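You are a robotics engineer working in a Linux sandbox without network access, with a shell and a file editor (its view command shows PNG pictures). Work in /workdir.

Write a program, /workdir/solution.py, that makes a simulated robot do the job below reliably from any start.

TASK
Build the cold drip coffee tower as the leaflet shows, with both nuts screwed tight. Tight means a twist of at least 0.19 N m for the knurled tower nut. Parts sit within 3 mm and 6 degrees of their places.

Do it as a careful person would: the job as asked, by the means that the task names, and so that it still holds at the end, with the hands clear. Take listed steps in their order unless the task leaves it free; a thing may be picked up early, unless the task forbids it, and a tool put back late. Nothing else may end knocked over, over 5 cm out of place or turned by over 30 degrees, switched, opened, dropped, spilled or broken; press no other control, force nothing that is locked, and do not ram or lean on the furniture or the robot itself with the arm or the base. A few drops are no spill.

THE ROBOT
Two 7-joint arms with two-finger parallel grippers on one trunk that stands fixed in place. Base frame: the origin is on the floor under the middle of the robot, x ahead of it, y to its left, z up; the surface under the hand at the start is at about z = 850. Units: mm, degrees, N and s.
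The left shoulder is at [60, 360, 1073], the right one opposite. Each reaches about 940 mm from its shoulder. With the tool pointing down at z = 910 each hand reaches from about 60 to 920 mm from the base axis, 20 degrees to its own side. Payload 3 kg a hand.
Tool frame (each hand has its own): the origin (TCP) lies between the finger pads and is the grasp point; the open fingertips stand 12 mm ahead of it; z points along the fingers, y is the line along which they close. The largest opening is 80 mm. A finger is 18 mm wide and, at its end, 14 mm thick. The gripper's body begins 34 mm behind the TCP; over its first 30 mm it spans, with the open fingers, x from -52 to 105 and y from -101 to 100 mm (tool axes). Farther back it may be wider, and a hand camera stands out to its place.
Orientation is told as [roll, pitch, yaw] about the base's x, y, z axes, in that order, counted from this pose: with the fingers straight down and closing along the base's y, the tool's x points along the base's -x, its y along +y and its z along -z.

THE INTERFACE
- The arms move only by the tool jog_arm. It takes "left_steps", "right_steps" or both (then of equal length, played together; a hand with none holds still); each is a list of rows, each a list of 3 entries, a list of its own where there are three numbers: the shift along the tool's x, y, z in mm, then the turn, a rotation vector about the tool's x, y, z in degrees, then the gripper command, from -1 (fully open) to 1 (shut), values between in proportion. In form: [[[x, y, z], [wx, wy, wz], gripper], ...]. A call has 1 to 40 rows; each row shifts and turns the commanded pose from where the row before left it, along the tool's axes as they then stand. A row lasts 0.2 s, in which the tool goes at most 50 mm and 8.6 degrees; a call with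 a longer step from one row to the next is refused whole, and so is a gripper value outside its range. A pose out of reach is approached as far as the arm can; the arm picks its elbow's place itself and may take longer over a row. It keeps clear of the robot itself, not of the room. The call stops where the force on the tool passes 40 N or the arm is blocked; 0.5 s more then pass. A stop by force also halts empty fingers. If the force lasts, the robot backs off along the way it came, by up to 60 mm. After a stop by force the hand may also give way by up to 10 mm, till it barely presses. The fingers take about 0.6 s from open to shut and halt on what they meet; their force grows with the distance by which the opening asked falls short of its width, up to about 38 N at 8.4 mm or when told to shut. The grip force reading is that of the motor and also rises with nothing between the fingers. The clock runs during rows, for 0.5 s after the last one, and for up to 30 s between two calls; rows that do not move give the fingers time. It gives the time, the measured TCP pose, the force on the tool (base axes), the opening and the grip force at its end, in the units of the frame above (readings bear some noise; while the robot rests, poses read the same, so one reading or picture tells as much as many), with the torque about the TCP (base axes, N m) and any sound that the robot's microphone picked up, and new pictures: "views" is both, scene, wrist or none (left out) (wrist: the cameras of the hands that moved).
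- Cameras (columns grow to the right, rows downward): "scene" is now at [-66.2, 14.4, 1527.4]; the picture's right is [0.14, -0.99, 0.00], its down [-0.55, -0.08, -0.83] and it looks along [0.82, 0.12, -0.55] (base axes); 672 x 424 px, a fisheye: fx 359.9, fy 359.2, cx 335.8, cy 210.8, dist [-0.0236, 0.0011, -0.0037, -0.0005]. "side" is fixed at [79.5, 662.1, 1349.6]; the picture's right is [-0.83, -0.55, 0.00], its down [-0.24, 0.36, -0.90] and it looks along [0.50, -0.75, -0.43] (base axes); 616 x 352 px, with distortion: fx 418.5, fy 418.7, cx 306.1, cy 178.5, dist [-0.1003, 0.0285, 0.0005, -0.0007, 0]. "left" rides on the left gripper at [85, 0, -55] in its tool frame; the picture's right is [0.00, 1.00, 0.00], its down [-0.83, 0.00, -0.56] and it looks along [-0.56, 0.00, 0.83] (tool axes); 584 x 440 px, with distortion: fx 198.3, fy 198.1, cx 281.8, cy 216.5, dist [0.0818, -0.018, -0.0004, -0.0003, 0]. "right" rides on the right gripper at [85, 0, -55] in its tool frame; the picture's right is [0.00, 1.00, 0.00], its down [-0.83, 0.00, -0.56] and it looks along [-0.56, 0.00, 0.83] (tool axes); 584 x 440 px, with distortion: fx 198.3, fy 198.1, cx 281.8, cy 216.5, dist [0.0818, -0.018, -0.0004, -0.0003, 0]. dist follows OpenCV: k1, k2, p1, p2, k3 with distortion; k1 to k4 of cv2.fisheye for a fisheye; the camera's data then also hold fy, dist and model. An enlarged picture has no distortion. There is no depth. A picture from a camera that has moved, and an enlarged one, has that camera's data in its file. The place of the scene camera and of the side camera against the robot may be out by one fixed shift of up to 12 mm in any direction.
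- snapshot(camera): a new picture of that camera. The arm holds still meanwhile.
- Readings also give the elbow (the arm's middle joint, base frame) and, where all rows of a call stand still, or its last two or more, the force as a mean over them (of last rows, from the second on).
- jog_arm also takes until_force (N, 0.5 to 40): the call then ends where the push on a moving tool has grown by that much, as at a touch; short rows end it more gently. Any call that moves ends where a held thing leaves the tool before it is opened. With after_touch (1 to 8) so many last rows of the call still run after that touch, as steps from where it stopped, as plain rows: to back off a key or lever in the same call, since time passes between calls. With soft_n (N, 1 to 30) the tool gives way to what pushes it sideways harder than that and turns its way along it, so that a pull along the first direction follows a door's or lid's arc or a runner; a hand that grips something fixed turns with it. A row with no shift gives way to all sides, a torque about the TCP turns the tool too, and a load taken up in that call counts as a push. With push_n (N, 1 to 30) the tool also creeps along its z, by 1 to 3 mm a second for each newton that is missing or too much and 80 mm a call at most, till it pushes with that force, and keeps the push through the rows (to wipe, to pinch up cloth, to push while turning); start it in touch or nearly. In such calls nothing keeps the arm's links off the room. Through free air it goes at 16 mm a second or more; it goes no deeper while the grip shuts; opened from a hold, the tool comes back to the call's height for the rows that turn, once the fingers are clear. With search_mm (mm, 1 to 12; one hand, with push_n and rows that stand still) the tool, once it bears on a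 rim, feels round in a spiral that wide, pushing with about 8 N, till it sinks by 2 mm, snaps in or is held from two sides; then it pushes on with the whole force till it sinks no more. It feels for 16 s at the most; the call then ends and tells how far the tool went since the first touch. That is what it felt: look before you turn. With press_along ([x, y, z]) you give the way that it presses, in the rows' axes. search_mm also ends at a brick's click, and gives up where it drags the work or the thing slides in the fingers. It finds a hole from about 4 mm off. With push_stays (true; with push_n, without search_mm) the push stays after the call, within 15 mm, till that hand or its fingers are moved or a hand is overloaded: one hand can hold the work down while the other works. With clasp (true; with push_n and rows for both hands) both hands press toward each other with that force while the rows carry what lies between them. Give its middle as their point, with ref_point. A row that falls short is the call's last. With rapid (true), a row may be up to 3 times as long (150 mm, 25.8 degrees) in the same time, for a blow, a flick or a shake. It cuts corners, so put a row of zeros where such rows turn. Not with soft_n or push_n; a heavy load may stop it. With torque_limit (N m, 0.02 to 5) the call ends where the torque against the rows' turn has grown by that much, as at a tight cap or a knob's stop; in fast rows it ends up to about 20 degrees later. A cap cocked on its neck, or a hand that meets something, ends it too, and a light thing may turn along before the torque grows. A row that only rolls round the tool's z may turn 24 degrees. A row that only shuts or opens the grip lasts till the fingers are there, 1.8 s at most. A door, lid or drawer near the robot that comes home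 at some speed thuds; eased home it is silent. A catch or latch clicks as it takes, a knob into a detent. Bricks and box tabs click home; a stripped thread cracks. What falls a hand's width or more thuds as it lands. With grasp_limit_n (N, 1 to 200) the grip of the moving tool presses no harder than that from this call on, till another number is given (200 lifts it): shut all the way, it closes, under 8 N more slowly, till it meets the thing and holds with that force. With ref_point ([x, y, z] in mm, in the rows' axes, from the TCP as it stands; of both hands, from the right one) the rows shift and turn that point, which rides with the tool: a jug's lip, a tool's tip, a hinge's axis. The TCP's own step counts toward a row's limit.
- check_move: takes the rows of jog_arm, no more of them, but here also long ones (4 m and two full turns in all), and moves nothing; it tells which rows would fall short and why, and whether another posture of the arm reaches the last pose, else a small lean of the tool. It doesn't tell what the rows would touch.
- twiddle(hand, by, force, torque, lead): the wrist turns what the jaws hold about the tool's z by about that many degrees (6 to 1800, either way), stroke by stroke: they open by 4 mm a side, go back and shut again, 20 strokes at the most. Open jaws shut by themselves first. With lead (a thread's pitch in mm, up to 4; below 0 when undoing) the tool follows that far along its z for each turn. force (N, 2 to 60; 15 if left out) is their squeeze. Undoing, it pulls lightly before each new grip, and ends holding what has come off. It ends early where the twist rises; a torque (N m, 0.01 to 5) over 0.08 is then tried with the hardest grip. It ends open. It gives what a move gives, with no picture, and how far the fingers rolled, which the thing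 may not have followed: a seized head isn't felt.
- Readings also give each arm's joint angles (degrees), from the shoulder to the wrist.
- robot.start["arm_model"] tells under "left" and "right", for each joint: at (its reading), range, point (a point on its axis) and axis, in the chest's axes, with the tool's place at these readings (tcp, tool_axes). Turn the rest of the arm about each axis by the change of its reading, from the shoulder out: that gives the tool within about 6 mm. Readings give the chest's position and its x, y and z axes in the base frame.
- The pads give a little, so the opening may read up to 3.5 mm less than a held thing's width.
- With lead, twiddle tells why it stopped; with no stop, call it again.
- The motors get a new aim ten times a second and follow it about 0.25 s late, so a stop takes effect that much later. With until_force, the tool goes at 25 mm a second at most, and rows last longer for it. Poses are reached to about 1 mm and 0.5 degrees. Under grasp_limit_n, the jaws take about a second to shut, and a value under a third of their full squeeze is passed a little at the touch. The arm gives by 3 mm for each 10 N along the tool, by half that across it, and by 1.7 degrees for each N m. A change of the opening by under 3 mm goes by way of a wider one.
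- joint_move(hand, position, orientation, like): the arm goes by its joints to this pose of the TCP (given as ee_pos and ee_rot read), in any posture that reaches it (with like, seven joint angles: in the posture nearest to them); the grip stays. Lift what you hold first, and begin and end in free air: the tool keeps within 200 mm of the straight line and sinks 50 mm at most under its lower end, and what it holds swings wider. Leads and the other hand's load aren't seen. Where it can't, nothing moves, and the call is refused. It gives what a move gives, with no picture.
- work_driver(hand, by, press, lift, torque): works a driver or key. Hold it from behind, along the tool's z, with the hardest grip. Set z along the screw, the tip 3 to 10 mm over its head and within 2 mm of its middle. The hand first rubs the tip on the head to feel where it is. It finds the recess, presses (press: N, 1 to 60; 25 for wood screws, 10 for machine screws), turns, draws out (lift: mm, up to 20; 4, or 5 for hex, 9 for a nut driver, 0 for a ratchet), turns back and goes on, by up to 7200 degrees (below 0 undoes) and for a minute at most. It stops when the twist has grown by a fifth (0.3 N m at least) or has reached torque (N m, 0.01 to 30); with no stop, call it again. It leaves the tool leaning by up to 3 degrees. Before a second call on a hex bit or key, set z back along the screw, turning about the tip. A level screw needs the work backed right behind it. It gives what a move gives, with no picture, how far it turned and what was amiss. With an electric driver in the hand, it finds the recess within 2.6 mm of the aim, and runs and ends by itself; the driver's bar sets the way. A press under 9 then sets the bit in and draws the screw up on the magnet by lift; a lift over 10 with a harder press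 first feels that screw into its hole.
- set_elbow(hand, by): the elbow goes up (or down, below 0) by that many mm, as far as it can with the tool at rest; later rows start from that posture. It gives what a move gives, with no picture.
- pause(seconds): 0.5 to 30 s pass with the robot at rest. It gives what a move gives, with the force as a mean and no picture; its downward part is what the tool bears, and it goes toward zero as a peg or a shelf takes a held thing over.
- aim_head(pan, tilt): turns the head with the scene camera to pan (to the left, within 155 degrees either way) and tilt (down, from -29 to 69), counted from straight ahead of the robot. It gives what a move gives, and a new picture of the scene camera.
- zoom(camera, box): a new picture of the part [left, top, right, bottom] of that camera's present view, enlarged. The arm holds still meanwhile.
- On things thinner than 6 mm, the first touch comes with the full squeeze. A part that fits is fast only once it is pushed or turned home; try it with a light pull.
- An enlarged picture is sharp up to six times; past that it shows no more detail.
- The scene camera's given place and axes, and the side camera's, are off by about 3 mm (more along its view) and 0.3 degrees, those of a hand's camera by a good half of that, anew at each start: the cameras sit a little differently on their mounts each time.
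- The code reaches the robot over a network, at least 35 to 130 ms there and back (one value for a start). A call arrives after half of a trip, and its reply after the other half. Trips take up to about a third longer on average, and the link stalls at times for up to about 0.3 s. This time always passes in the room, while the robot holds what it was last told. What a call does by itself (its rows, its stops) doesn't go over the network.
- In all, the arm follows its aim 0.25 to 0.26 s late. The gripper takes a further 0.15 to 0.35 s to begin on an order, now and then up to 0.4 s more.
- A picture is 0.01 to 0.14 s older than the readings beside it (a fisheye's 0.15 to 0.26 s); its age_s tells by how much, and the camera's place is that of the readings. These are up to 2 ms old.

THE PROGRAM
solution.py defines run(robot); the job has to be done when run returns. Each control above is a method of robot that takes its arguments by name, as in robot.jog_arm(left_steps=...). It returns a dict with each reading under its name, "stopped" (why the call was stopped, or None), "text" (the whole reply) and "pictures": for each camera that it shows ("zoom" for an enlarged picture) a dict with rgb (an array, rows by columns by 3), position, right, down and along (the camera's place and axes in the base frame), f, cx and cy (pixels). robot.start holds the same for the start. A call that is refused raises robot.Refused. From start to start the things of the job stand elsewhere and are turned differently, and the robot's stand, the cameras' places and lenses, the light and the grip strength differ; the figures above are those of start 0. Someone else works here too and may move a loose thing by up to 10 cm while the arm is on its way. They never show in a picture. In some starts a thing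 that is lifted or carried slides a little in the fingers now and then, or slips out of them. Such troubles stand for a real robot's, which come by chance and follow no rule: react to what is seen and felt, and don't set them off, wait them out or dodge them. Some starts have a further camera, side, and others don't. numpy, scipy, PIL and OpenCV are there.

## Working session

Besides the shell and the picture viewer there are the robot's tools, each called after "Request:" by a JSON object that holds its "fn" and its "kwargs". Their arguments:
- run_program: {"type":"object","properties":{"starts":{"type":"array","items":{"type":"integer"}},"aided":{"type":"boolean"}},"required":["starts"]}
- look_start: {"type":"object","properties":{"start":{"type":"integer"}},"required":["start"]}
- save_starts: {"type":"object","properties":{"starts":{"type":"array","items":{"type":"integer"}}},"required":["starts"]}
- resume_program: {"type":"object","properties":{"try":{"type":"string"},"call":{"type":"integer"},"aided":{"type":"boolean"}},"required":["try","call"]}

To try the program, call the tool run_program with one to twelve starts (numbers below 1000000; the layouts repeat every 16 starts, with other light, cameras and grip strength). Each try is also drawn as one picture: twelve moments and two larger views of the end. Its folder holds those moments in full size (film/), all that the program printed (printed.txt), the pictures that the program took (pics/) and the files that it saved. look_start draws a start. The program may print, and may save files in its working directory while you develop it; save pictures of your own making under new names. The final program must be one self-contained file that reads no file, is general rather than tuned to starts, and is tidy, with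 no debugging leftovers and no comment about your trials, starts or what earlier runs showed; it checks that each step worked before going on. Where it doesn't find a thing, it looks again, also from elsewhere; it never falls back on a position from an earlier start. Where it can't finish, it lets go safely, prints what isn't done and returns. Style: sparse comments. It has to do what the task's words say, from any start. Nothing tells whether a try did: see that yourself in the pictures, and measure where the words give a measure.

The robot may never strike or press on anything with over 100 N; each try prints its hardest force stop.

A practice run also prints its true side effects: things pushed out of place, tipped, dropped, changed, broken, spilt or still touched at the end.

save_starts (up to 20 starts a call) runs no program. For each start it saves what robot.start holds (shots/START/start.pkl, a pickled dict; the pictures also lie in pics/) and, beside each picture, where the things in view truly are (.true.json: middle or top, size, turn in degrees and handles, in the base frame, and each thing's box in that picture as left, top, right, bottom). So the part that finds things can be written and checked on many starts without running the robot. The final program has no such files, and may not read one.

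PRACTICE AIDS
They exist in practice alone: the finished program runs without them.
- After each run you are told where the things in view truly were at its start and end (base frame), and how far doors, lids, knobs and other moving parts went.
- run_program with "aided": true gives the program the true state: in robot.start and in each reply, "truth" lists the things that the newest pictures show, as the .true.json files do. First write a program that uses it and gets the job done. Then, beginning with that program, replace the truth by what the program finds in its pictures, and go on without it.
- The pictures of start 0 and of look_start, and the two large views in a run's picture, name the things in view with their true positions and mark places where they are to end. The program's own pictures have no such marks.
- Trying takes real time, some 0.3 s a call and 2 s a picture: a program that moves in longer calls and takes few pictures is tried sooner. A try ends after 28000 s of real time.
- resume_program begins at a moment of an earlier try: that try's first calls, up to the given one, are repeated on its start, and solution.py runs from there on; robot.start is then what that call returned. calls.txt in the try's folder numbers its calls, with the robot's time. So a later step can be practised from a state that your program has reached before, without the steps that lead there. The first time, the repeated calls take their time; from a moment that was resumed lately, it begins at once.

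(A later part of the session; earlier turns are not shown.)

```bash
cd /workdir; grep -E "^ *(563|567|740|744) .*TEXT" runs/040_start523/log.txt | cut -c1-1200; W=200 dev/lg 040_start523 535 556; echo ...; W=200 dev/lg 040_start523 680 750
```

```text
 563  766.6   TEXT [('stopped', None), ('t', 766.6), ('fingers rolled', 1080.0), ('strokes', 7)] t: 766.6 | left_ee_pos: [715.2, 20.7, 1113.5] | left_ee_rot: [-0.5, -0.5, 129.2] | left_ft_force: [0.6, -0.4, -0.9] | left_mean force: [0.16, -0.11, 0.07] | left_ft_torque: [0.03, -0.02, -0.02] | left_width: 40.7 | left_grasp_force: 0.0 | left_joint angles: [9.7, 42.2, 32.5, 55.1, -21.8, 88.0, -195.0] | left_elbow: [310.8, 271.3, 1259.1] | right_ee_pos: [360.2, -480.3, 1290.6] | right_ee_rot: [-0.1, -0.1, 0.0] | right_ft
 567  776.2   TEXT [('stopped', 'the jaws are shut, and hold nothing'), ('t', 776.2), ('fingers rolled', 0.0), ('strokes', 0)] t: 776.2 | left_ee_pos: [711.9, 29.7, 1113.3] | left_ee_rot: [-0.1, 0.1, -49.4] | left_ft_force: [-0.8, 4.4, -1.5] | left_mean force: [-0.41, 3.31, -0.22] | left_ft_torque: [0.03, 0.0, 0.02] | left_width: 0.0 | left_grasp_force: 0.0 | left_joint angles: [30.3, 36.2, -5.6, 60.1, 3.4, 84.0, -24.0] | left_elbow: [282.2, 243.5, 1280.5] | right_ee_pos: [360.2, -480.2, 1290.7] | right_ee_rot: [-0.1, -0.1, 0.0] | right_ft_force
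 740 1104.1   TEXT [('stopped', None), ('t', 1104.1), ('fingers rolled', 1110.0), ('strokes', 7)] t: 1104.1 | left_ee_pos: [637.7, 28.2, 1114.3] | left_ee_rot: [-0.7, -0.1, 137.8] | left_ft_force: [0.3, 0.0, 0.7] | left_mean force: [0.15, 0.08, 0.03] | left_ft_torque: [-0.03, 0.0, -0.02] | left_width: 40.7 | left_grasp_force: 0.0 | left_joint angles: [2.6, 23.2, 34.1, 84.8, -13.9, 76.0, -184.3] | left_elbow: [243.2, 303.4, 1337.7] | right_ee_pos: [360.3, -480.2, 1290.4] | right_ee_rot: [-0.1, -0.1, 0.0] | right_ft_fo
 744 1113.9   TEXT [('stopped', 'the jaws are shut, and hold nothing'), ('t', 1113.9), ('fingers rolled', 0.0), ('strokes', 0)] t: 1113.9 | left_ee_pos: [637.5, 23.9, 1113.0] | left_ee_rot: [-0.1, 0.0, -12.5] | left_ft_force: [-1.8, -1.9, 0.1] | left_mean force: [-0.6, -2.54, -0.29] | left_ft_torque: [-0.02, 0.03, 0.04] | left_width: 0.0 | left_grasp_force: 0.1 | left_joint angles: [34.1, 20.6, -4.9, 84.6, 1.9, 74.9, 16.6] | left_elbow: [218.3, 258.8, 1339.4] | right_ee_pos: [360.2, -480.2, 1290.4] | right_ee_rot: [0.0, -0.1, 0.0] | right_ft_forc
 535 671.7 . joint r 0 [710.3 21.6 1125.4] [-0.6 -14.1 10.4] F [-0.2 0.4 -0.2] T [0.0 0.03 0.01] w 25.7 
 536 672.5 . joint r 0 [711.0 21.0 1123.0] [-0.5 -14.1 10.4] F [-0.1 -0.2 -1.4] T [-0.01 0.0 0.01] w 25.7 
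 537 673.3 . joint r 0 [711.1 21.0 1122.6] [-0.5 -14.2 10.4] F [0.7 0.2 1.6] T [0.02 -0.03 -0.04] w 25.7 
 538 674.2 . joint r 0 [710.9 21.1 1121.7] [-0.5 -14.5 10.4] F [2.3 -0.5 4.6] T [0.03 -0.04 0.03] w 25.7 
 539 675.0 . joint r 0 [711.2 21.1 1121.5] [-0.5 -14.4 10.4] F [1.4 -0.2 1.7] T [0.0 -0.02 0.02] w 25.7 
 540 675.8 . joint r 0 [711.2 21.2 1121.4] [-0.5 -14.4 10.3] F [3.3 -0.2 2.9] T [-0.02 -0.09 -0.02] w 25.7 
 541 676.6 . joint r 0 [711.3 21.2 1121.3] [-0.4 -14.4 10.5] F [2.1 2.2 2.1] T [0.04 -0.06 0.03] w 25.7 
 542 677.5 . joint r 0 [711.6 21.5 1120.8] [-0.6 -14.3 10.4] F [1.6 -0.9 2.5] T [-0.02 0.0 -0.02] w 25.7 
 543 678.3 . joint r 0 [711.6 21.5 1120.8] [-0.5 -14.4 10.4] F [1.0 -0.9 3.6] T [-0.01 -0.08 0.0] w 25.7 
 544 679.1 . joint r 0 [710.4 21.1 1120.9] [-0.5 -14.4 10.4] F [4.9 0.4 1.3] T [-0.02 -0.07 -0.01] w 25.7 
 545 680.0 . joint r 0 [710.2 21.1 1120.5] [-0.5 -14.4 10.4] F [1.8 0.0 2.9] T [0.01 -0.03 0.02] w 25.7 
 546 681.6 . joint r 0 [711.6 20.5 1120.9] [-0.5 -14.3 10.4] F [1.1 0.5 -1.0] T [-0.01 -0.01 -0.01] w 25.7 
 547 682.4 . joint r 0 [711.5 20.7 1119.6] [-0.5 -14.3 10.4] F [0.1 0.0 -1.6] T [0.02 -0.01 -0.01] w 25.7 
 548 683.2 . joint r 0 [711.7 20.8 1118.4] [-0.5 -14.2 10.4] F [1.5 0.7 -0.1] T [0.03 0.04 0.0] w 25.7 
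 549 684.0 . joint r 0 [711.7 20.7 1118.2] [-0.4 -14.3 10.5] F [1.7 2.1 1.9] T [0.08 0.05 0.0] w 25.7 
 549 684.0 < insert 
 550 685.4 . jog_a r 1 [711.5 20.2 1116.7] [-0.4 -14.3 10.5] F [0.3 0.1 -0.7] T [0.0 0.03 0.0] w 35.3 
 551 687.0 . jog_a r 5 [711.7 20.1 1151.8] [-0.4 -14.2 10.4] F [0.2 -0.5 -0.5] T [0.0 0.01 -0.02] w 35.3 
 552 688.6 . jog_a r 4 [711.9 19.7 1166.7] [-0.4 -14.3 10.4] F [0.2 -0.5 0.3] T [-0.04 -0.03 0.02] w 35.3 
 552 688.6 < fit_in 
 552 688.6 > screw E185 ('step' 11 'nut')
 553 690.6 . joint r 0 [610.4 -325.3 1286.2] [-2.6 -6.9 4.9] F [-0.1 -0.3 -0.5] T [0.05 -0.03 -0.02] w 35.3 
 554 692.5 . joint r 0 [360.2 -480.3 1290.7] [0.0 -0.1 -0.1] F [0.6 0.2 0.5] T [-0.02 0.0 -0.03] w 35.3 
 555 694.6 . joint l 0 [611.1 331.7 1294.7] [0.4 0.1 -24.8] F [-0.6 0.5 -0.4] T [0.01 0.01 -0.02] w 39.9 
 556 696.5 . joint l 0 [715.1 21.2 1149.5] [-0.1 0.3 -49.3] F [1.4 0.0 -0.2] T [-0.02 -0.01 -0.01] w 39.9 
...
 680 955.1 . jog_a l 1 [715.1 21.3 1113.4] [0.0 0.2 -76.9] F [-0.2 0.0 -0.2] T [0.01 -0.02 -0.02] w 40.0 
 681 955.1 < refit_tower False d[0. 0. 0.] r[-0. -0. -0.] [653.1 26.2 849.2] lean 0.1 yaw -4.6
 682 956.2 . joint l 0 [715.0 21.3 1113.4] [0.0 0.2 -76.9] F [0.7 0.1 0.8] T [0.01 -0.02 0.02] w 40.0 
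 683 959.0 . jog_a l 11 [715.3 21.4 1114.0] [-0.1 0.0 -14.5] F [0.6 0.9 0.4] T [0.03 0.02 -0.01] w 40.0 
 684 959.9 . joint l 0 [715.3 21.2 1113.3] [-0.1 0.0 -14.7] F [-0.1 -0.2 -0.2] T [0.0 0.01 0.0] w 40.0 
 685 961.1 . jog_a l 1 [715.3 21.2 1113.3] [-0.1 0.0 -14.7] F [-0.4 -0.2 -0.9] T [0.02 -0.02 0.03] w 0.0 
 686 964.1 . jog_a l 12 {'torque_limit': 0.19} [715.1 21.3 1113.5] [0.0 0.1 -84.5] F [0.4 -0.4 0.7] T [0.0 0.01 0.02] w 0.0 
 687 965.8 . jog_a l 1 [715.1 21.2 1113.6] [0.0 0.1 -84.4] F [-1.1 -0.9 0.7] T [-0.02 0.03 0.0] w 40.1 
 688 965.8 < refit_tower False d[0. 0. 0.] r[-0. -0. -0.] [653.1 26.2 849.2] lean 0.1 yaw -4.6
 689 966.8 . joint l 0 [715.1 21.2 1113.6] [0.0 0.1 -84.4] F [0.5 0.1 0.1] T [-0.03 -0.01 -0.04] w 40.1 
 690 970.0 . jog_a l 13 [715.2 21.3 1113.9] [-0.1 0.0 -7.1] F [0.3 -0.1 0.8] T [0.03 -0.04 0.01] w 40.1 
 691 970.9 . joint l 0 [715.2 21.4 1113.5] [-0.1 0.0 -7.3] F [0.4 -0.4 -0.6] T [0.02 -0.04 -0.01] w 40.1 
 692 972.1 . jog_a l 1 [715.2 21.4 1113.5] [-0.1 0.0 -7.3] F [-0.1 -0.5 0.5] T [0.0 0.0 -0.01] w 0.0 
 693 975.8 . jog_a l 15 {'torque_limit': 0.19} [715.0 21.1 1112.7] [0.0 0.1 -92.4] F [0.2 0.6 -0.1] T [0.03 0.0 0.02] w 0.0 
 694 977.0 . jog_a l 1 [714.8 21.4 1112.9] [0.0 0.1 -92.3] F [-0.1 -0.3 -1.3] T [0.0 -0.01 -0.01] w 40.3 
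 695 977.8 . jog_a l 1 [714.8 21.4 1112.8] [0.0 0.1 -92.3] F [-0.3 -0.5 0.8] T [-0.02 0.02 -0.01] w 40.3 
 696 979.5 . jog_a l 5 [715.1 21.2 1158.1] [0.0 0.1 -92.3] F [-0.5 -0.2 -0.2] T [-0.03 0.01 -0.02] w 40.3 
 696 979.5 < screw 
 696 979.5 > recover E206 ('step' 12 'nut')
 696 979.5 < recover 
 696 979.5 > fit_in E207 ('step' 12 'nut')
 696 979.5 > choose_grip E208 ('step' 12 'nut')
 696 979.5 < choose_grip left part [454. 398.2 849.7] lean 0.0 yaw 0.0 grasp [0. 0. 16.] lean 180.0 yaw 90.0 tool [454. 398.2 865.7] lean 180.0 yaw 90.0 q [-6. -14. 0. 155. -0. 39. -96.]
 696 979.5 > pick E209 
 697 982.6 . joint l 0 [683.8 167.5 1191.0] [0.5 2.8 -94.7] F [-0.7 -0.5 0.2] T [0.0 -0.01 -0.03] w 40.3 
 698 984.4 . joint l 0 [584.5 322.0 1174.7] [0.1 2.1 -93.1] F [1.3 -0.5 -0.3] T [-0.01 0.02 -0.02] w 40.3 
 699 986.5 . joint l 0 [453.9 397.7 946.1] [0.1 -0.1 -90.2] F [-0.1 0.1 -0.1] T [0.0 -0.01 0.0] w 40.3 
 700 986.5 fit nut 1.14
 700 986.5 < observe True d[-0.06 0.18 0.03] r[-0.01 0.01 -0.] [453.9 398.4 849.7] lean 0.0 yaw 0.0 
 701 990.5 . jog_a l 12 {'uf': 4} [454.4 397.9 901.9] [0.0 0.0 -90.2] F [0.1 -0.3 0.2] T [0.0 0.01 -0.02] w 40.3 
 702 990.5 fit nut 1.17
 702 990.5 < observe True d[0.05 0.01 -0.13] r[-0.01 0.01 0.] [454. 398.4 849.6] lean 0.0 yaw 0.0 
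 703 993.5 . jog_a l 10 {'uf': 4} [453.9 398.2 865.6] [0.0 0.0 -90.2] F [0.6 0.3 -0.9] T [0.04 0.01 -0.01] w 40.3 
 704 994.7 . jog_a l 1 [453.8 398.2 865.5] [0.0 0.0 -90.2] F [-0.7 0.9 0.4] T [0.01 -0.02 0.01] w 25.6 
 704 994.7 < pick True
 705 997.1 . jog_a l 9 [454.4 398.5 990.6] [-0.1 0.0 -90.2] F [0.6 0.1 -1.0] T [0.0 -0.02 -0.02] w 25.6 
 705 997.1 > carry E212 ('step' 12 'nut')
 706 999.2 . joint l 0 [572.3 240.5 1175.2] [-0.1 -0.2 -107.5] F [-0.6 0.6 -1.3] T [-0.01 -0.02 0.03] w 25.6 
 707 1001.4 . joint l 0 [591.2 31.5 1159.5] [0.2 -0.1 -124.9] F [-0.3 -0.1 0.0] T [-0.02 -0.03 0.02] w 25.6 
 708 1001.4 < refit_hold d[-0.01 0.32 -0.05] r[0.17 -0.01 0.] 
 709 1001.4 < refit_tower False d[0. 0. 0.] r[-0. -0. -0.] [653.1 26.2 849.2] lean 0.1 yaw -4.6
 709 1001.4 > find_tower E215 left
 710 1005.5 . joint l 0 [420.5 -125.0 1274.7] [-32.6 4.3 107.4] F [-0.1 0.6 -0.5] T [-0.04 0.02 0.03] w 25.6 
 712 1008.8 . joint l 0 [623.8 87.9 1289.3] [7.2 6.1 -117.3] F [0.3 -0.4 0.3] T [0.01 0.01 0.0] w 25.4 
 714 1012.5 . joint l 0 [404.2 -10.4 1290.1] [20.2 -9.4 -34.5] F [0.1 -0.5 -0.6] T [0.02 0.03 0.0] w 25.4 
 715 1012.5 < find_tower 
 716 1017.9 . joint l 0 [638.1 27.9 1159.7] [0.0 0.2 -12.7] F [0.1 -0.2 -0.4] T [0.05 -0.05 -0.02] w 25.4 
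 717 1017.9 < refit_hold d[0.27 0.06 1.08] r[0.04 -0. 0.] 
 718 1017.9 < refit_tower True d[0.33 -0.45 -0.09] r[-0.04 -0. -0.25] [698.6 14.5 850.1] lean 0.1 yaw -12.4
 718 1017.9 < carry 
 718 1017.9 > insert E218 left ('step' 12 'nut') 
 719 1019.1 . joint l 0 [638.8 28.2 1159.1] [0.1 0.2 -12.7] F [0.4 0.4 -0.8] T [0.03 -0.02 0.0] w 25.4 
 720 1020.8 . jog_a l 1 {'uf': 5} [638.7 27.1 1133.4] [0.1 0.2 -12.7] F [0.1 0.6 -0.9] T [-0.05 0.01 0.01] w 25.4 
 722 1020.8 < refit_hold d[-0.25 0.02 0.17] r[0. -0.05 0.] 
 722 1020.8 < refit_tower True d[0.33 0.51 -0.27] r[0.02 0.01 0.19] [698.9 15. 849.9] lean 0.1 yaw -12.2
 723 1022.4 . pause r 0 [360.3 -480.2 1290.4] [-0.1 -0.1 0.0] F [0.0 0.2 0.8] T [0.0 -0.01 0.03] w 35.3 
 724 1023.2 . joint l 0 [638.6 28.1 1127.3] [0.1 0.2 -12.7] F [1.0 0.1 -0.6] T [-0.01 0.03 -0.01] w 25.4 
 725 1024.1 . joint l 0 [638.4 28.1 1124.6] [0.1 0.2 -12.7] F [0.1 0.0 -1.1] T [-0.01 0.01 -0.01] w 25.4 
 726 1024.9 . joint l 0 [638.4 28.3 1123.2] [0.1 0.2 -12.7] F [0.1 -1.2 -0.7] T [0.0 0.05 0.0] w 25.4 
 727 1025.7 . joint l 0 [638.7 28.4 1120.8] [0.1 0.2 -12.7] F [0.2 0.9 -0.8] T [0.01 0.03 -0.01] w 25.4 
 728 1026.6 . joint l 0 [638.6 28.4 1119.0] [0.1 0.2 -12.7] F [-0.7 -1.0 -0.4] T [-0.01 0.02 0.01] w 25.4 
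 729 1027.4 . joint l 0 [638.1 28.2 1118.3] [0.1 0.2 -12.7] F [-2.8 1.3 1.9] T [-0.02 0.04 -0.02] w 25.4 
 729 1027.4 < insert 
 730 1029.0 . jog_a l 1 [638.1 28.2 1118.2] [0.1 0.2 -12.7] F [0.3 -0.9 0.9] T [-0.02 -0.01 0.02] w 35.3 
 731 1030.6 . jog_a l 5 [639.6 28.2 1151.9] [0.1 0.2 -12.7] F [-0.6 0.4 0.3] T [-0.01 0.0 -0.01] w 35.3 
 732 1032.0 . jog_a l 4 [639.2 28.5 1166.4] [0.1 0.2 -12.7] F [-0.5 0.4 -0.4] T [-0.01 0.02 -0.01] w 35.3 
 732 1032.0 < fit_in 
 732 1032.0 > screw E221 ('step' 12 'nut')
 733 1033.1 . joint l 0 [639.1 28.3 1150.2] [0.1 0.2 -12.2] F [-0.4 -0.2 0.0] T [-0.01 -0.01 0.02] w 35.3 
 734 1034.3 . jog_a l 1 [639.2 28.2 1150.0] [0.1 0.2 -12.2] F [0.0 0.2 -0.7] T [0.0 0.0 -0.01] w 39.9 
 735 1034.3 < refit_tower True d[-0.15 0.17 -0.25] r[0. -0.04 -0.15] [698.8 15.2 849.6] lean 0.0 yaw -12.4
 736 1035.4 . joint l 0 [639.1 28.1 1133.8] [0.1 0.2 -12.2] F [0.4 -0.1 -0.3] T [-0.01 0.01 0.04] w 39.9 
 737 1036.3 . joint l 0 [638.8 28.5 1118.1] [0.1 0.2 -12.2] F [-0.6 -0.4 -0.6] T [0.0 0.01 0.02] w 39.9 
 738 1037.5 . jog_a l 1 [638.3 28.1 1117.6] [0.1 0.2 -12.2] F [0.3 -0.9 -0.4] T [-0.03 0.01 0.01] w 25.4 
 739 1038.8 . jog_a l 1 [638.3 28.1 1117.6] [0.1 0.2 -12.2] F [1.0 0.5 -0.1] T [0.04 0.01 0.0] w 40.3 
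 740 1104.1 . twidd l 0 {'by': np.float64(1557.9703160906176)} [637.7 28.2 1114.3] [-0.7 -0.1 137.8] F [0.3 0.0 0.7] T [-0.03 0.0 -0.02] w 40.7 
 740 1104.1 TEXT [('stopped' None) ('t' 1104.1) ('fingers rolled' 1110.0) ('strokes' 7)] t: 1104.1 | left_ee_pos: [637.7 28.2 1114.3] | left_ee_rot: [-0.7 -0.1 137.8] | left_ft_force: [0.3 0.0 0.7] | 
 741 1109.6 . joint l 0 [638.0 27.5 1113.9] [-0.2 0.2 -12.5] F [-1.7 -2.1 -0.5] T [-0.02 0.05 0.04] w 40.0 
 742 1109.6 < refit_tower False d[0. 0. 0.] r[-0. 0. 0.] [698.8 15.2 849.6] lean 0.0 yaw -12.4
 743 1110.6 . joint l 0 [638.2 28.1 1113.9] [-0.2 0.1 -12.6] F [0.7 -1.3 -0.2] T [-0.03 0.0 -0.04] w 40.0 
 744 1113.9 . twidd l 0 {'by': np.float64(447.9703160906173)} [637.5 23.9 1113.0] [-0.1 0.0 -12.5] F [-1.8 -1.9 0.1] T [-0.02 0.03 0.04] w 0.0 the jaws are shut and hold nothing 
 744 1113.9 TEXT [('stopped' 'the jaws are shut and hold nothing') ('t' 1113.9) ('fingers rolled' 0.0) ('strokes' 0)] t: 1113.9 | left_ee_pos: [637.5 23.9 1113.0] | left_ee_rot: [-0.1 0.0 -12.5] | lef
 745 1114.8 . joint l 0 [637.3 23.2 1112.8] [-0.1 0.0 -12.5] F [-0.7 -2.3 -0.5] T [-0.07 0.03 -0.02] w 0.0 
 746 1114.8 < refit_tower False d[0. 0. 0.] r[-0. 0. 0.] [698.8 15.2 849.6] lean 0.0 yaw -12.4
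 747 1115.9 . joint l 0 [638.3 27.6 1113.4] [-0.1 0.0 -12.6] F [-1.6 -2.5 0.1] T [-0.01 0.02 0.03] w 0.0 
 748 1117.7 . jog_a l 6 [637.9 27.8 1113.6] [0.0 0.2 22.6] F [-0.5 -2.6 0.2] T [-0.01 -0.01 0.02] w 39.7 
 749 1118.6 . joint l 0 [638.0 27.8 1113.6] [0.0 0.2 22.5] F [-1.7 -2.2 0.9] T [-0.03 0.0 0.04] w 39.7 
 750 1120.0 . jog_a l 1 [639.0 28.9 1113.6] [0.0 0.2 22.5] F [0.3 -0.3 -0.2] T [0.0 0.03 0.03] w 0.0 
```

View /workdir/runs/040_start523/film.png

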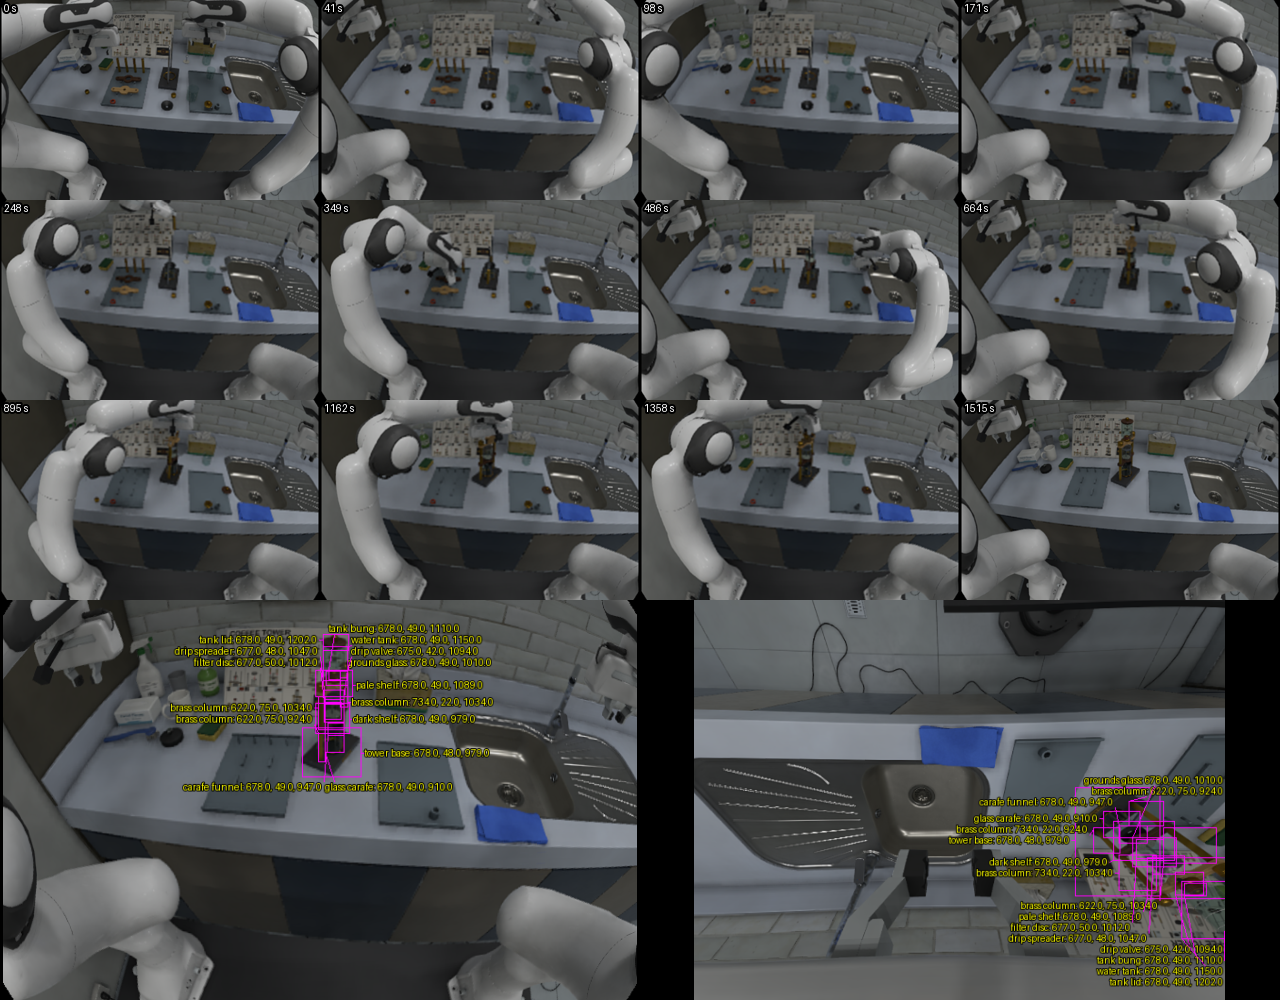

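```bash
cd /workdir; sed -n 278,362p src/70_job.py
```

```text
            fits.append(fit_loose(kind, [fits[0][1] @ shape.flip], views, floors, screens, 2))
        score, T = max(fits, key=odds)
        if edge_match(shape, T, views[-1:], screens) / kind.usual + min(score, 0.55) < 1.1:
            return False
        part.pose = T
        return True

    def find_grip(self, parts, targets, darings, without=()):
        """The best grip; the worse it is, the longer the search goes on."""
        best = np.inf, None
        for daring, offsets in itertools.product(darings, ((0, 0), (5, 10), (10, 5))):
            if best[0] > 25 + 7 * daring:
                found = self.planner(True, daring, without).best_grip(parts, targets, offsets)
                best = min(best, found, key=lambda choice: choice[0])
        return best[1]

    def find_drag(self, parts, darings, without=()):
        drags = (self.planner(True, daring, without).best_drag(part) for daring in darings for part in parts)
        return next(filter(None, drags), None)

    def choose_grip(self, step):
        """A grip on the step's part, or on a part that has to make way for the hand; at worst the part is dragged."""
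        for part in self.loose:
            if part.kind.reversible and part.pose[:3, 2] @ (Z - X / 4) < 0:
                part.pose = part.pose @ part.kind.shape.flip
        parts = [p for p in self.loose if p.kind.name == step.name]
        others = sorted(set(self.loose) - set(parts), key=lambda p: norm(p.middle - parts[0].middle) - p.kind.shape.height)
        take, drag = partial(self.find_grip, parts, self.targets(step, parts[0])), partial(self.find_drag, parts)
        for means, darings in ((take, (0, 5)), (take, (10, 14)), (drag, (0, 7, 16))):
            if grip := means(darings):
                return grip
            for count, other in enumerate(others[:4], 1):
                in_the_way = means(darings[-1:], others[:count])
                if in_the_way and (grip := self.find_grip([other], self.targets(step, other), (0, 5))):
                    return grip
        for part in parts:
            self.search_near(self.arm_near(part.middle), part)
        raise Trouble(f'the {step.name} cannot be gripped where it was seen')

    def pick(self, grip):
        """Gives whether the part is gripped; if not, its place or what is known of it has changed."""
        arm, part, shape = grip.arm, grip.part, grip.part.kind.shape
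        self.take_over(arm)
        planner, planned, views = self.planner(), part.pose, []
        self.venture = arm, part.pose @ grip.grasp
        planner.travel(arm, planner.stand_off(part, part.pose @ grip.grasp), grip.joints)
        arm.opening, stand_off = grip.opening, arm.tool
        for back in (36, 0):
            if not self.observe(arm, part, views):
                arm.move((stand_off, 20))
                self.tried.append(self.venture)
                self.search_near(arm, part)
                return False
            if differs(planned, part.pose, shape, 5, 8):
                arm.move((stand_off, 20))
                return False
            goal = part.pose @ grip.grasp @ shift(z=-back)
            arm.move((goal @ shift(z=-28), 5), (goal @ shift(z=-5), 5), (goal, 2), until_force=4)
            if 1.5 < norm((arm.tool - goal)[:3, 3]) < 8:  # rows stray a little, so a fingertip may have grazed the floor
                arm.reach(goal)
            if norm((arm.tool - goal)[:3, 3]) > 3.5:
                arm.move((stand_off, 10))
                raise Trouble(f'the hand met something on its way to the {part.kind.name}')
        if grip.way is not None:
            arm.wipe(grip.way)
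            self.search_near(arm, part)
            return False
        if not arm.take(grip):
            arm.move((stand_off, 10))
            raise Trouble(f'the fingers missed the {part.kind.name}')
        return True

    # ------------------------------------------------------------ building it in

    def refit_tower(self, arm, views):
        """Gives whether the tower stands about where it did."""
        tower, screens = self.tower, [(arm.load.kind.shape, arm.tool @ arm.hold)] if arm.load else []
        T = polish(tower, self.base.pose, views, (1.5, 1.5, 0.3, 0.05, 0.05, 1), None, screens, (2, 1.2, 0.7, 0.4, 0.2))
        if found := edge_match(tower, T, views, screens, 0.5, 0.01) > 0.36:
            self.set_tower(T)
        return found

    def refit_hold(self, arm, views):
        """Measures how the part sits between the pads, where it can only slide and swivel."""
        kind, frame, T = arm.load.kind, arm.tool @ shift(z=3), arm.tool @ arm.hold
```

```bash
cd /workdir; cat src/60_plan.py | sed -n 1,230p
```

```text
# ---------------------------------------------------------------- choosing grips and ways

SPINS = np.array([turn(angle * Z) for angle in range(0, 360, 15)])
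STAND_OFF = 80
STROKE = 100  # how far a slanted hand turns a nut at a time
TRUNK = np.array([(-70, 0, z, 140) for z in range(700, 1700, 100)], float)


def crowding(gap, least, ample):
    """A cost that is small for an ample gap and endless below the least one."""
    return np.where(gap < least, np.inf, (ample / np.maximum(gap, least)) ** 2)


def within(balls, point, radius):
    return balls[norm(balls[:, :2] - point[:2]) < radius + balls[:, 3]]


def slant_cost(tools):
    slant = 180 - lean(tools)
    return np.where(slant > 86, np.inf, (slant / 40) ** 2)


@dataclass(eq=False)
class Target:
    """Where a part may be let go: on the tower; with a tilt, on a free spot; without a pose, into the other hand."""
    pose: np.ndarray
    depth: float = 0  # how far it slides in
    fall: float = 0  # how far above its seat it is let go
    support: Part = None
    tilt: float = None
    cost: float = 0

    def tools(self, shape, grasp):
        if self.pose is None:
            return SPINS @ DOWN
        if self.tilt is None:
            return shift(z=self.fall) @ self.pose @ SPINS @ grasp
        return self.pose @ SPINS @ resting(shape, turn(self.tilt * grasp[:3, 1]), np.zeros(3)) @ grasp

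    def spin_costs(self, kind):
        if self.tilt is not None or not kind.period:
            return np.zeros(len(SPINS))
        return np.where(np.arange(0, 360, 15) % kind.period, 7 if kind.shape is VALVE else np.inf, 0)


@dataclass
class Grip:
    arm: Arm
    part: Part
    grasp: np.ndarray  # the tool's pose in the part's frame
    width: float
    opening: float
    joints: np.ndarray  # the posture at the stand-off
    way: np.ndarray = None  # with a way, the part is not lifted but drawn along under the fingertips


class Planner:
    """Judges poses and ways against the scene as it is known now."""

    def __init__(self, arms, parts, terrain, tried, parked, daring):
        self.arms, self.parts, self.terrain, self.parked = arms, parts, terrain, parked
        self.tried = tried  # arms and tool poses that came to nothing
        self.daring = daring  # how much is given up of the allowance round the arm and the backdrop
        self.level = terrain.level if terrain else COUNTER
        self.top = max([self.level + ROD_TOP] + [p.skin[:, 2].max() for p in parts if p.seat is not None])
        self.balls, self.bulk = cache(self.balls), cache(self.bulk)

    def balls(self, *without):
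        return as_balls(np.vstack([np.empty((0, 3))] + [p.skin for p in self.parts if p not in without]))

    def bulk(self, arm, without):
        """Coarse balls for all that the arm has to keep away from."""
        other = next(a for a in self.arms if a is not arm)
        tool, joints = (other.home, other.home_joints) if self.parked else (other.tool, other.joints)
        links = [as_balls(np.linspace(a[0], b[0], 6), radius + 20) for a, b, radius in other.chain.links(joints[None])]
        return np.vstack([as_balls(thinned(self.balls(without)[:, :3], 14), 4), TRUNK, *links,
                          as_balls(apply(tool, [(10, 0, -85)]), 145), *([self.terrain.backdrop] if self.terrain else [])])

    def opening(self, width):
        return min(80, width + 15 - self.daring / 2.5)

    def stand_off(self, part, tools):
        """Where the hand halts on its way to these poses at the part; never down in the sink."""
        return shift(z=self.level - self.terrain.floor(part.middle)) @ tools @ shift(z=-STAND_OFF)

    def lift(self, part):
        """How far the part is lifted straight up."""
        on_tower = any(p.seat is not None and norm(p.skin[:, :2] - part.middle[:2]).min() < 15 for p in self.parts)
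        return max(50, (self.top + 25 if on_tower else self.level + 125) - part.skin[:, 2].min())

    def hand_cost(self, tools, opening, ways, close, others):
        """The cost of the hand's clearance at each tool pose, and on the ways that start there."""
        boxes, cost, spot = hand_boxes(opening), slant_cost(tools), tools[:, :3, 3].mean(0)
        extremes = np.vstack([corners(*box) for box in boxes])
        heights = tools[:, 2, :3] @ extremes.T + tools[:, 2, 3:] - self.terrain.floor(spot)
        cost += crowding(heights.min(1), 1.2, 1.2) + crowding(heights[:, 48:].min(1), 6, 14)
        others = np.vstack([others, self.terrain.bowl]) if spot[2] < self.level else others
        relief = np.vstack([within(self.terrain.relief, spot, 70), within(self.terrain.relief, spot, 170)[::7]])
        for balls, least, ample in ((close, 0.7, 0.7), (relief, 1, 3), (within(others, spot, 330), 2.5, 8),
                                    (within(self.terrain.backdrop, spot, 400) - (0, 0, 0, self.daring), 6, 18)):
            todo = np.isfinite(cost)
            cost[todo] += crowding(np.min([hand_gap(T[todo], boxes, balls) for T in (tools, *ways)], 0), least, ample)
        todo = np.isfinite(cost)
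        gap = hand_gap(tools[todo], boxes, within(self.terrain.clutter, spot, 330))
        cost[todo] += (0.5 + len(self.tried)) * np.maximum(0, 18 - gap)
        return cost

    def posture_cost(self, arm, part, cost, tools, ways):
        """Adds the cost of the best posture for each tool pose; gives also its joints at the first way's end."""
        total, joints = np.full(len(tools), np.inf), np.zeros((len(tools), 7))
        if not np.isfinite(cost).any():
            return total, joints
        index, first = arm.chain.postures(tools[np.isfinite(cost)])
        index = np.flatnonzero(np.isfinite(cost))[index]
        cost = cost + (np.minimum(0, tools[:, 1, 3] * arm.outward + 100) / 130) ** 2
        for tried in (T for other, T in self.tried if other is arm):
            miss = inv(tried) @ tools
            away = norm(miss[:, :3, 3])
            cost += 3 * (away < 120) + 15 * np.exp(-(norm(rotvec(miss)) / 50) ** 2) * (away < 35)
        cost, q = cost[index], first
        for goals in (tools, *ways[::-1]):
            if not len(index):
                return total, joints
            q, reached = arm.chain.solve(first, goals[index])
            cost = cost + np.where(reached, 0, np.inf) + crowding(arm.chain.slack(q), 8, 12)
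            cost += crowding(arm.chain.arm_gap(q, self.bulk(arm, part), self.level + 20) + self.daring, 8, 18)
            good = np.isfinite(cost)
            index, first, q, cost = index[good], first[good], q[good], cost[good]
        cost += np.abs(q - arm.joints).sum(1) / 400 + (q[:, 2] / 70) ** 2
        order = np.argsort(-cost)
        total[index[order]], joints[index[order]] = cost[order], q[order]
        return total, joints

    def pick_costs(self, arms, part, grasps, width):
        tools = part.pose @ grasps
        ways = [tools @ shift(z=-back) for back in (15, 40, STAND_OFF)] + [shift(z=50) @ tools]
        cost = self.hand_cost(tools, self.opening(width), ways, as_balls(part.skin), self.balls(part))
        todo = np.isfinite(cost)
        cost[todo] += crowding(hand_gap(tools[todo], hand_boxes(width + 3), as_balls(part.skin)), 0.9, 0)
        if part.kind.period == 180:
            cost += crowding(np.abs(grasps[:, 1, 1]), 0.75, 0)
        ways = [self.stand_off(part, tools), shift(z=self.lift(part)) @ tools]
        return [self.posture_cost(arm, part, cost, tools, ways) for arm in arms]

    def entry(self, target):
        """How far above the target a part arrives."""
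        return self.top + 28 - target.pose[2, 3] - target.fall if target.tilt is None else 120

    def place_costs(self, arms, part, grasp, width, target):
        if target.pose is None:
            cost = min([np.inf] + [cost for cost, *_ in self.second_grasps(part, grasp, width)])
            return [(np.full(len(SPINS), target.cost + cost), SPINS)] * len(arms)
        tools = target.tools(part.kind.shape, grasp)
        close = [target.support] if target.support and target.support.kind.shape is not BASE else []
        cost = self.hand_cost(tools, width + 9, [shift(z=40) @ tools],
                              as_balls(close[0].skin if close else np.empty((0, 3))), self.balls(part, *close))
        if target.tilt is not None:
            others, skin = cKDTree(self.balls(part)[:, :2]), thinned(part.kind.shape.skin, 6)
            for i, T in enumerate(tools @ inv(grasp)):
                cost[i] += crowding(others.query(apply(T, skin)[:, :2])[0].min() * self.terrain.even(apply(T, skin)), 6, 12)
        else:  # the camera should see the part from its side, and below the fingers
            sight = np.degrees(np.arccos(unit(apply(grasp, CAMERA_MOUNT[:3, 3]))[2]))
            cost += (max(0, 35 - sight) / 12) ** 2 + 70 * (part.kind.shape.height - grasp[2, 3] > 65)
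        cost += target.cost
        return [self.posture_cost(arm, part, cost, tools, [shift(z=self.entry(target)) @ tools]) for arm in arms]

    def best_grip(self, parts, targets, offsets):
        """The cheapest way to take one of the parts such that it can be let go at one of the targets."""
        kind, choices = parts[0].kind, []
        for part, (rank, (width, height)), pitch in itertools.product(parts, enumerate(kind.grips), range(-165, 181, 15)):
            spin, rot = heading(part.pose[2, :3]) * (lean(part.pose) > 8), turn((pitch + offsets[1]) * Y)
            lying = 70 < lean(part.pose) < 120  # then the pads keep to its upper side, clear of the floor
            side = lying * np.sign(rot[0, 2]) * max(4, 9 * np.abs(rot[0, :3]).sum() + 1.8 - width / 2)
            grasp = turn((spin + offsets[0]) * Z) @ shift(side, 0, height) @ rot @ DOWN @ shift(z=-3)
            pick = cache(lambda p=part, g=grasp, w=width: self.pick_costs(self.arms, p, SPINS @ g, w))
            least = 0.5 * rank + slant_cost(part.pose @ SPINS @ grasp).min()
            choices += [(least + t.cost + slant_cost(t.tools(kind.shape, grasp))[0], rank, part, grasp, width, pick, t)
                        for t in targets if np.isfinite(least)]
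        best, grip, index = np.inf, None, np.arange(len(SPINS))
        for least, rank, part, grasp, width, pick, target in sorted(choices, key=lambda choice: choice[0]):
            if least + 2.5 >= best:
                break
            able = [(arm, *found) for arm, found in zip(self.arms, pick()) if np.isfinite(found[0]).any()]
            places = self.place_costs([arm for arm, *_ in able], part, grasp, width, target) if able else []
            for (arm, cost, joints), (onward, _) in zip(able, places):
                cost = cost + 0.5 * rank + (onward + target.spin_costs(kind)[index - index[:, None]]).min(1)
                if cost.min() < best:
                    best, i = cost.min(), cost.argmin()
                    grip = Grip(arm, part, SPINS[i] @ grasp, width, self.opening(width), joints[i])
        return best, grip

    def ways_out(self, part):
        """Short ways on which the part can slide without meeting anything, those that gain most room first."""
        terrain, skin, gains = self.terrain, thinned(part.skin, 3), {}
        steps = terrain.relief[terrain.relief[:, 2] > max(skin[:, 2].min() + 3, self.level)]
        balls = within(np.vstack([self.balls(part), steps, terrain.clutter, terrain.backdrop]), part.middle, 400)
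        balls = np.vstack([balls, terrain.bowl]) if part.middle[2] < self.level else balls
        around, ways = cKDTree(balls[:, :3]), 45 * circle(16)
        for i, way in enumerate(ways):
            distance, nearest = around.query(skin + np.linspace(0, way, 8)[:, None])
            gaps, (start, end) = (distance - balls[nearest, 3]).min(1), part.middle + np.outer((0, 1), way)
            brinks = [min(30, point[0] - terrain.front, abs(terrain.from_sink(point))) for point in (start, end)]
            if gaps[1:].min() > min(gaps[0] - 0.5, 4) and brinks[1] >= brinks[0]:
                gains[i] = min(gaps[-1], 40) + min(norm(end - self.parts[0].pose[:3, 3]), 220) / 2 - max(end[0], 700)
        return ways[sorted(gains, key=gains.get, reverse=True)]

    def best_drag(self, part):
        """The cheapest way to set the fingertips on the part and draw it into the open."""
        shape, axis, opening = part.kind.shape, part.pose[:3, 2], part.kind.grips[0][0] / 2
        crest = part.skin[part.skin[:, 2] > part.skin[:, 2].max() - 2]
        spots = [crest.mean(0)]
        if 60 < lean(part.pose) < 120:
            spots += [spots[0] + along * np.ptp(crest @ axis) * axis for along in (-0.35, 0.35)]
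        elif lean(part.pose) < 10:  # its rim may be in reach where its middle is not
            rim = shape.skin[norm(shape.skin[:, :2]) > shape.radius - 5, 2].max()
            spots += [apply(part.pose, rim * Z) + (shape.radius - 4) * unit((arm.chain.points[0] - part.middle) * (1, 1, 0))
                      for arm in self.arms]
        slants = [turn(pitch * Y) @ DOWN @ shift(9 * np.sign(pitch), 0, -12) for pitch in range(-60, 61, 12)]
        tools = np.vstack([pose(spot + 3 * Z) @ SPINS @ turn(spin * Z) @ slant
                           for spot in spots for spin in (0, 7.5) for slant in slants])
        tools = tools[hand_gap(shift(z=2) @ tools, hand_boxes(opening), as_balls(part.skin)) > 1]
        for way in self.ways_out(part)[:4]:
            ways = [self.stand_off(part, tools), pose(way - 6 * Z) @ tools, pose(way + 50 * Z) @ tools]
            cost = self.hand_cost(shift(z=-4) @ tools, opening, ways, as_balls(np.empty((0, 3))), self.balls(part))
            cost += 8 * np.abs(tools[:, :3, 1] @ axis) + norm(tools[:, :2, 3] - part.middle[:2]) / shape.size
            found = [(arm, *self.posture_cost(arm, part, cost, tools, ways)) for arm in self.arms]
            arm, cost, joints = min(found, key=lambda option: option[1].min())
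            if cost[i := cost.argmin()] < np.inf:
                return Grip(arm, part, inv(part.pose) @ tools[i], 0, opening, joints[i], way)
```

```bash
cd /workdir; sed -n 230,400p src/60_plan.py
```

```text
    def best_release(self, arm, width, targets):
        """For the part in the hand: the best target, the tool's pose there and the posture above it."""
        best, grasp = (np.inf,), inv(arm.hold)
        for target in targets:
            if target.cost > best[0]:
                continue
            cost, joints = self.place_costs([arm], arm.load, grasp, width, target)[0]
            cost += target.spin_costs(arm.load.kind)
            if cost.min() < best[0]:
                best = cost.min(), target, target.tools(arm.load.kind.shape, grasp)[cost.argmin()], joints[cost.argmin()]
        return best[1:]

    def second_grasps(self, part, grasp, width):
        """Ways for the other hand to take a part that is held like this: cost, grasp and width."""
        lattice = np.mgrid[:1:15j, :1:15j, :1:15j].reshape(3, -1).T
        hand = as_balls(apply(grasp, thinned(np.vstack([a + lattice * (b - a) for a, b in hand_boxes(width + 6)]), 4)))
        for (rank, (span, height)), pitch in itertools.product(enumerate(part.kind.grips[:3]), (0, 25, -25)):
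            tools, boxes = SPINS @ shift(z=height) @ turn(pitch * Y) @ DOWN @ shift(z=-3), hand_boxes(span + 6)
            cost = 0.5 * rank + crowding(hand_gap(tools, boxes, as_balls(part.kind.shape.skin)), 1, 1)
            for back in (0, 20, 45):
                todo = np.isfinite(cost)
                cost[todo] += crowding(hand_gap(tools[todo] @ shift(z=-back), boxes, hand), 4, 8)
            if cost.min() < np.inf:
                yield cost.min(), tools[cost.argmin()], span

    def meeting(self, arm, other, targets):
        """Where the arm holds its part out, in which posture, and how the other one takes it."""
        part, options = arm.load, []
        for cost, grasp, width in self.second_grasps(part, inv(arm.hold), arm.width):
            cost += min(self.place_costs([other], part, grasp, width, t)[0][0].min() for t in targets if t.pose is not None)
            facing = align(Z - (arm.hold @ grasp)[:3, 2], -arm.outward * Y)
            tools = np.array([shift(x, 0, self.top + 150) @ turn(yaw * Z) @ turn(roll * Y) @ facing for x, yaw, roll
                              in itertools.product((470, 550), (-20, 0, 20), range(15, 360, 30))])
            takes, cost = tools @ arm.hold @ grasp, np.full(len(tools), cost)
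            cost, joints = self.posture_cost(arm, part, cost, tools, [tools, tools @ shift(z=-STAND_OFF)])
            cost, ready = self.posture_cost(other, part, cost, takes, [takes @ shift(z=-STAND_OFF)])
            if cost[i := cost.argmin()] < np.inf:
                options.append((cost[i], tools[i], joints[i], Grip(other, part, grasp, width, width + 10, ready[i])))
        if not options:
            raise Trouble(f'the {part.kind.name} cannot be passed to the other hand')
        return min(options, key=lambda option: option[0])[1:]

    def turning_grip(self, nut):
        """A grip on the nut with room to turn it; a slanted one only if no upright hand gets there."""
        for pitch in (0, 20, -20, 35, -35):
            grasps = SPINS @ shift(z=17) @ turn(pitch * Y) @ DOWN
            tools, grips = nut.pose @ grasps, []
            ways = [shift(z=32) @ tools] + [nut.pose @ turn(a * STROKE * Z) @ grasps for a in (-0.5, -0.25, 0.25, 0.5)]
            room = self.hand_cost(tools, 40, ways, as_balls(nut.skin), self.balls(nut))
            for arm in self.arms:
                cost, joints = self.posture_cost(arm, nut, room, tools, ways)
                grips.append((cost.min(), Grip(arm, nut, grasps[cost.argmin()], 2 * NUT.radius, 40, joints[cost.argmin()])))
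            cost, grip = min(grips, key=lambda option: option[0])
            if cost < np.inf:
                return grip
        raise Trouble('the nut is out of reach for turning')

    def gaps(self, arm, q):
        """For each posture, the gaps round the hand with its load, round the arm, and to the counter."""
        balls, tools = self.bulk(arm, arm.load), arm.chain.forward(q)[0]
        gap = hand_gap(tools, hand_boxes(arm.width), balls)
        points = corners((-50, -100, -50), (110, 100, -34)) if not arm.load else apply(
            arm.hold, thinned(arm.load.kind.shape.skin, 12))
        points = np.vstack([points, 12 * Z]) @ tools[:, :3, :3].transpose(0, 2, 1) + tools[:, None, :3, 3]
        if arm.load:
            distance, nearest = cKDTree(balls[:, :3]).query(points)
            gap = np.minimum(gap, (distance - balls[nearest, 3]).min(1))
        return np.column_stack([gap, arm.chain.arm_gap(q, balls, self.level + 20), points[..., 2].min(1) - self.level - 30])

    def clearance(self, arm, q):
        return self.gaps(arm, q).min(1)

    def route(self, arm, goal):
        """Postures to pass through on the way to the goal posture."""
        def shortfall(a, b):
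            q = np.linspace(a, b, 3 + int(np.abs(a - b).max() / 3))
            tools = arm.chain.forward(q)[0]
            away = norm(tools[:, None, :3, 3] - ends[:, :3, 3])
            wanted = np.minimum(35, (gaps - 2 + 0.12 * away[..., None]).min(1))
            lack = (wanted - self.gaps(arm, q)) * 35 / np.maximum(wanted, 15)
            low = np.minimum(self.level + 230, (ends[:, 2, 3] - 10 + 0.3 * (away - 60)).min(1)) - tools[:, 2, 3]
            far = tools[:, 0, 3] - max(680, ends[:, 0, 3].max() + 30)
            return max(0, lack.max(), low.max() / 4, far.max() / 4)

        direct = np.linspace(arm.joints, goal, 5)
        poses, nodes = arm.chain.forward(direct)[0], [arm.joints, goal, arm.home_joints]
        ends, gaps = poses[::4], self.gaps(arm, direct[::4])
        for up, back in ((60, 0), (150, 0), (150, 90), (200, 180)):
            lifted = poses.copy()
            lifted[:, :2, 3] += back * unit(arm.chain.points[0, :2] - poses[:, :2, 3])
            lifted[:, 2, 3] = np.maximum(poses[:, 2, 3] + 30, self.top + up)
            q, reached = arm.chain.solve(direct, lifted, 25)
            q = np.vstack([q[reached & (arm.chain.slack(q) > 5)], arm.chain.postures(lifted[::2], (0, 45))[1]])
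            nodes += list(q[self.clearance(arm, q) > 15]) if len(q) else []
        nodes, lacks = np.array(nodes), {}
        cost = np.abs(nodes[:, None] - nodes).max(2) + 30
        while True:
            onward, path = dijkstra(cost, indices=1, return_predecessors=True)[1], [0]
            while path[-1] != 1:
                path.append(onward[path[-1]])
            legs = list(itertools.pairwise(path))
            if all(leg in lacks for leg in legs):
                break
            for a, b in set(legs) - set(lacks):
                lacks[a, b] = lacks[b, a] = shortfall(nodes[a], nodes[b])
                cost[a, b] = cost[b, a] = cost[a, b] + 40 * lacks[a, b] + 5 * lacks[a, b] ** 2
        if max(lacks[leg] for leg in legs) > 15:
            raise Blocked(f'there is no free way for the {arm.side} arm')
        return nodes[path]

    def travel(self, arm, goal, joints):
        stops = np.vstack([np.linspace(a, b, 2 + int(np.abs(b - a)[:6].max() / 60))[1:]
                           for a, b in itertools.pairwise(self.route(arm, joints))])
        for q, T in zip(stops, [*arm.chain.forward(stops)[0][:-1], goal]):
            arm.swing(T, q)

    def vantages(self, arm, point, distance, count, spread):
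        """Free poses and postures from which the camera sees the point, as different as the spread asks."""
        tools = []
        for yaw, bearing, height in itertools.product(range(0, 360, 40), range(90, 271, 45), (55, 75)):
            out = apply(turn(bearing * Z) @ turn(-height * Y), X)
            rot = turn(yaw * Z) @ DOWN
            rot = align(apply(rot, unit((-0.35, 0, 1))), -out) @ rot
            tools.append(pose(point + distance * out / out[2] ** 0.7) @ rot @ pose(-arm.mount[:3, 3]))
        index, q = arm.chain.postures(np.array(tools), (0, 45))
        tools = np.array(tools)[index]
        good = (lean(tools) > 130) & (tools[:, 0, 3] < 800)
        good[good] = self.clearance(arm, q[good]) > 35 if good.any() else False
        tools, q, chosen = tools[good], q[good], []
        looks = np.hstack([2 * unit((tools @ arm.mount)[:, :3, 3] - point), spread * tools[:, :3, 0]])
        for _ in range(min(count, len(q))):
            novelty = norm(looks[:, None] - looks[chosen]).min(1, initial=9)
            chosen.append(np.argmax(novelty - np.abs(q - arm.joints)[:, :6].max(1) / 150
                                    - np.abs(q - arm.joints)[:, 6] / 600))
        return [(tools[i], q[i]) for i in sorted(chosen, key=lambda i: q[i, 6])]
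```

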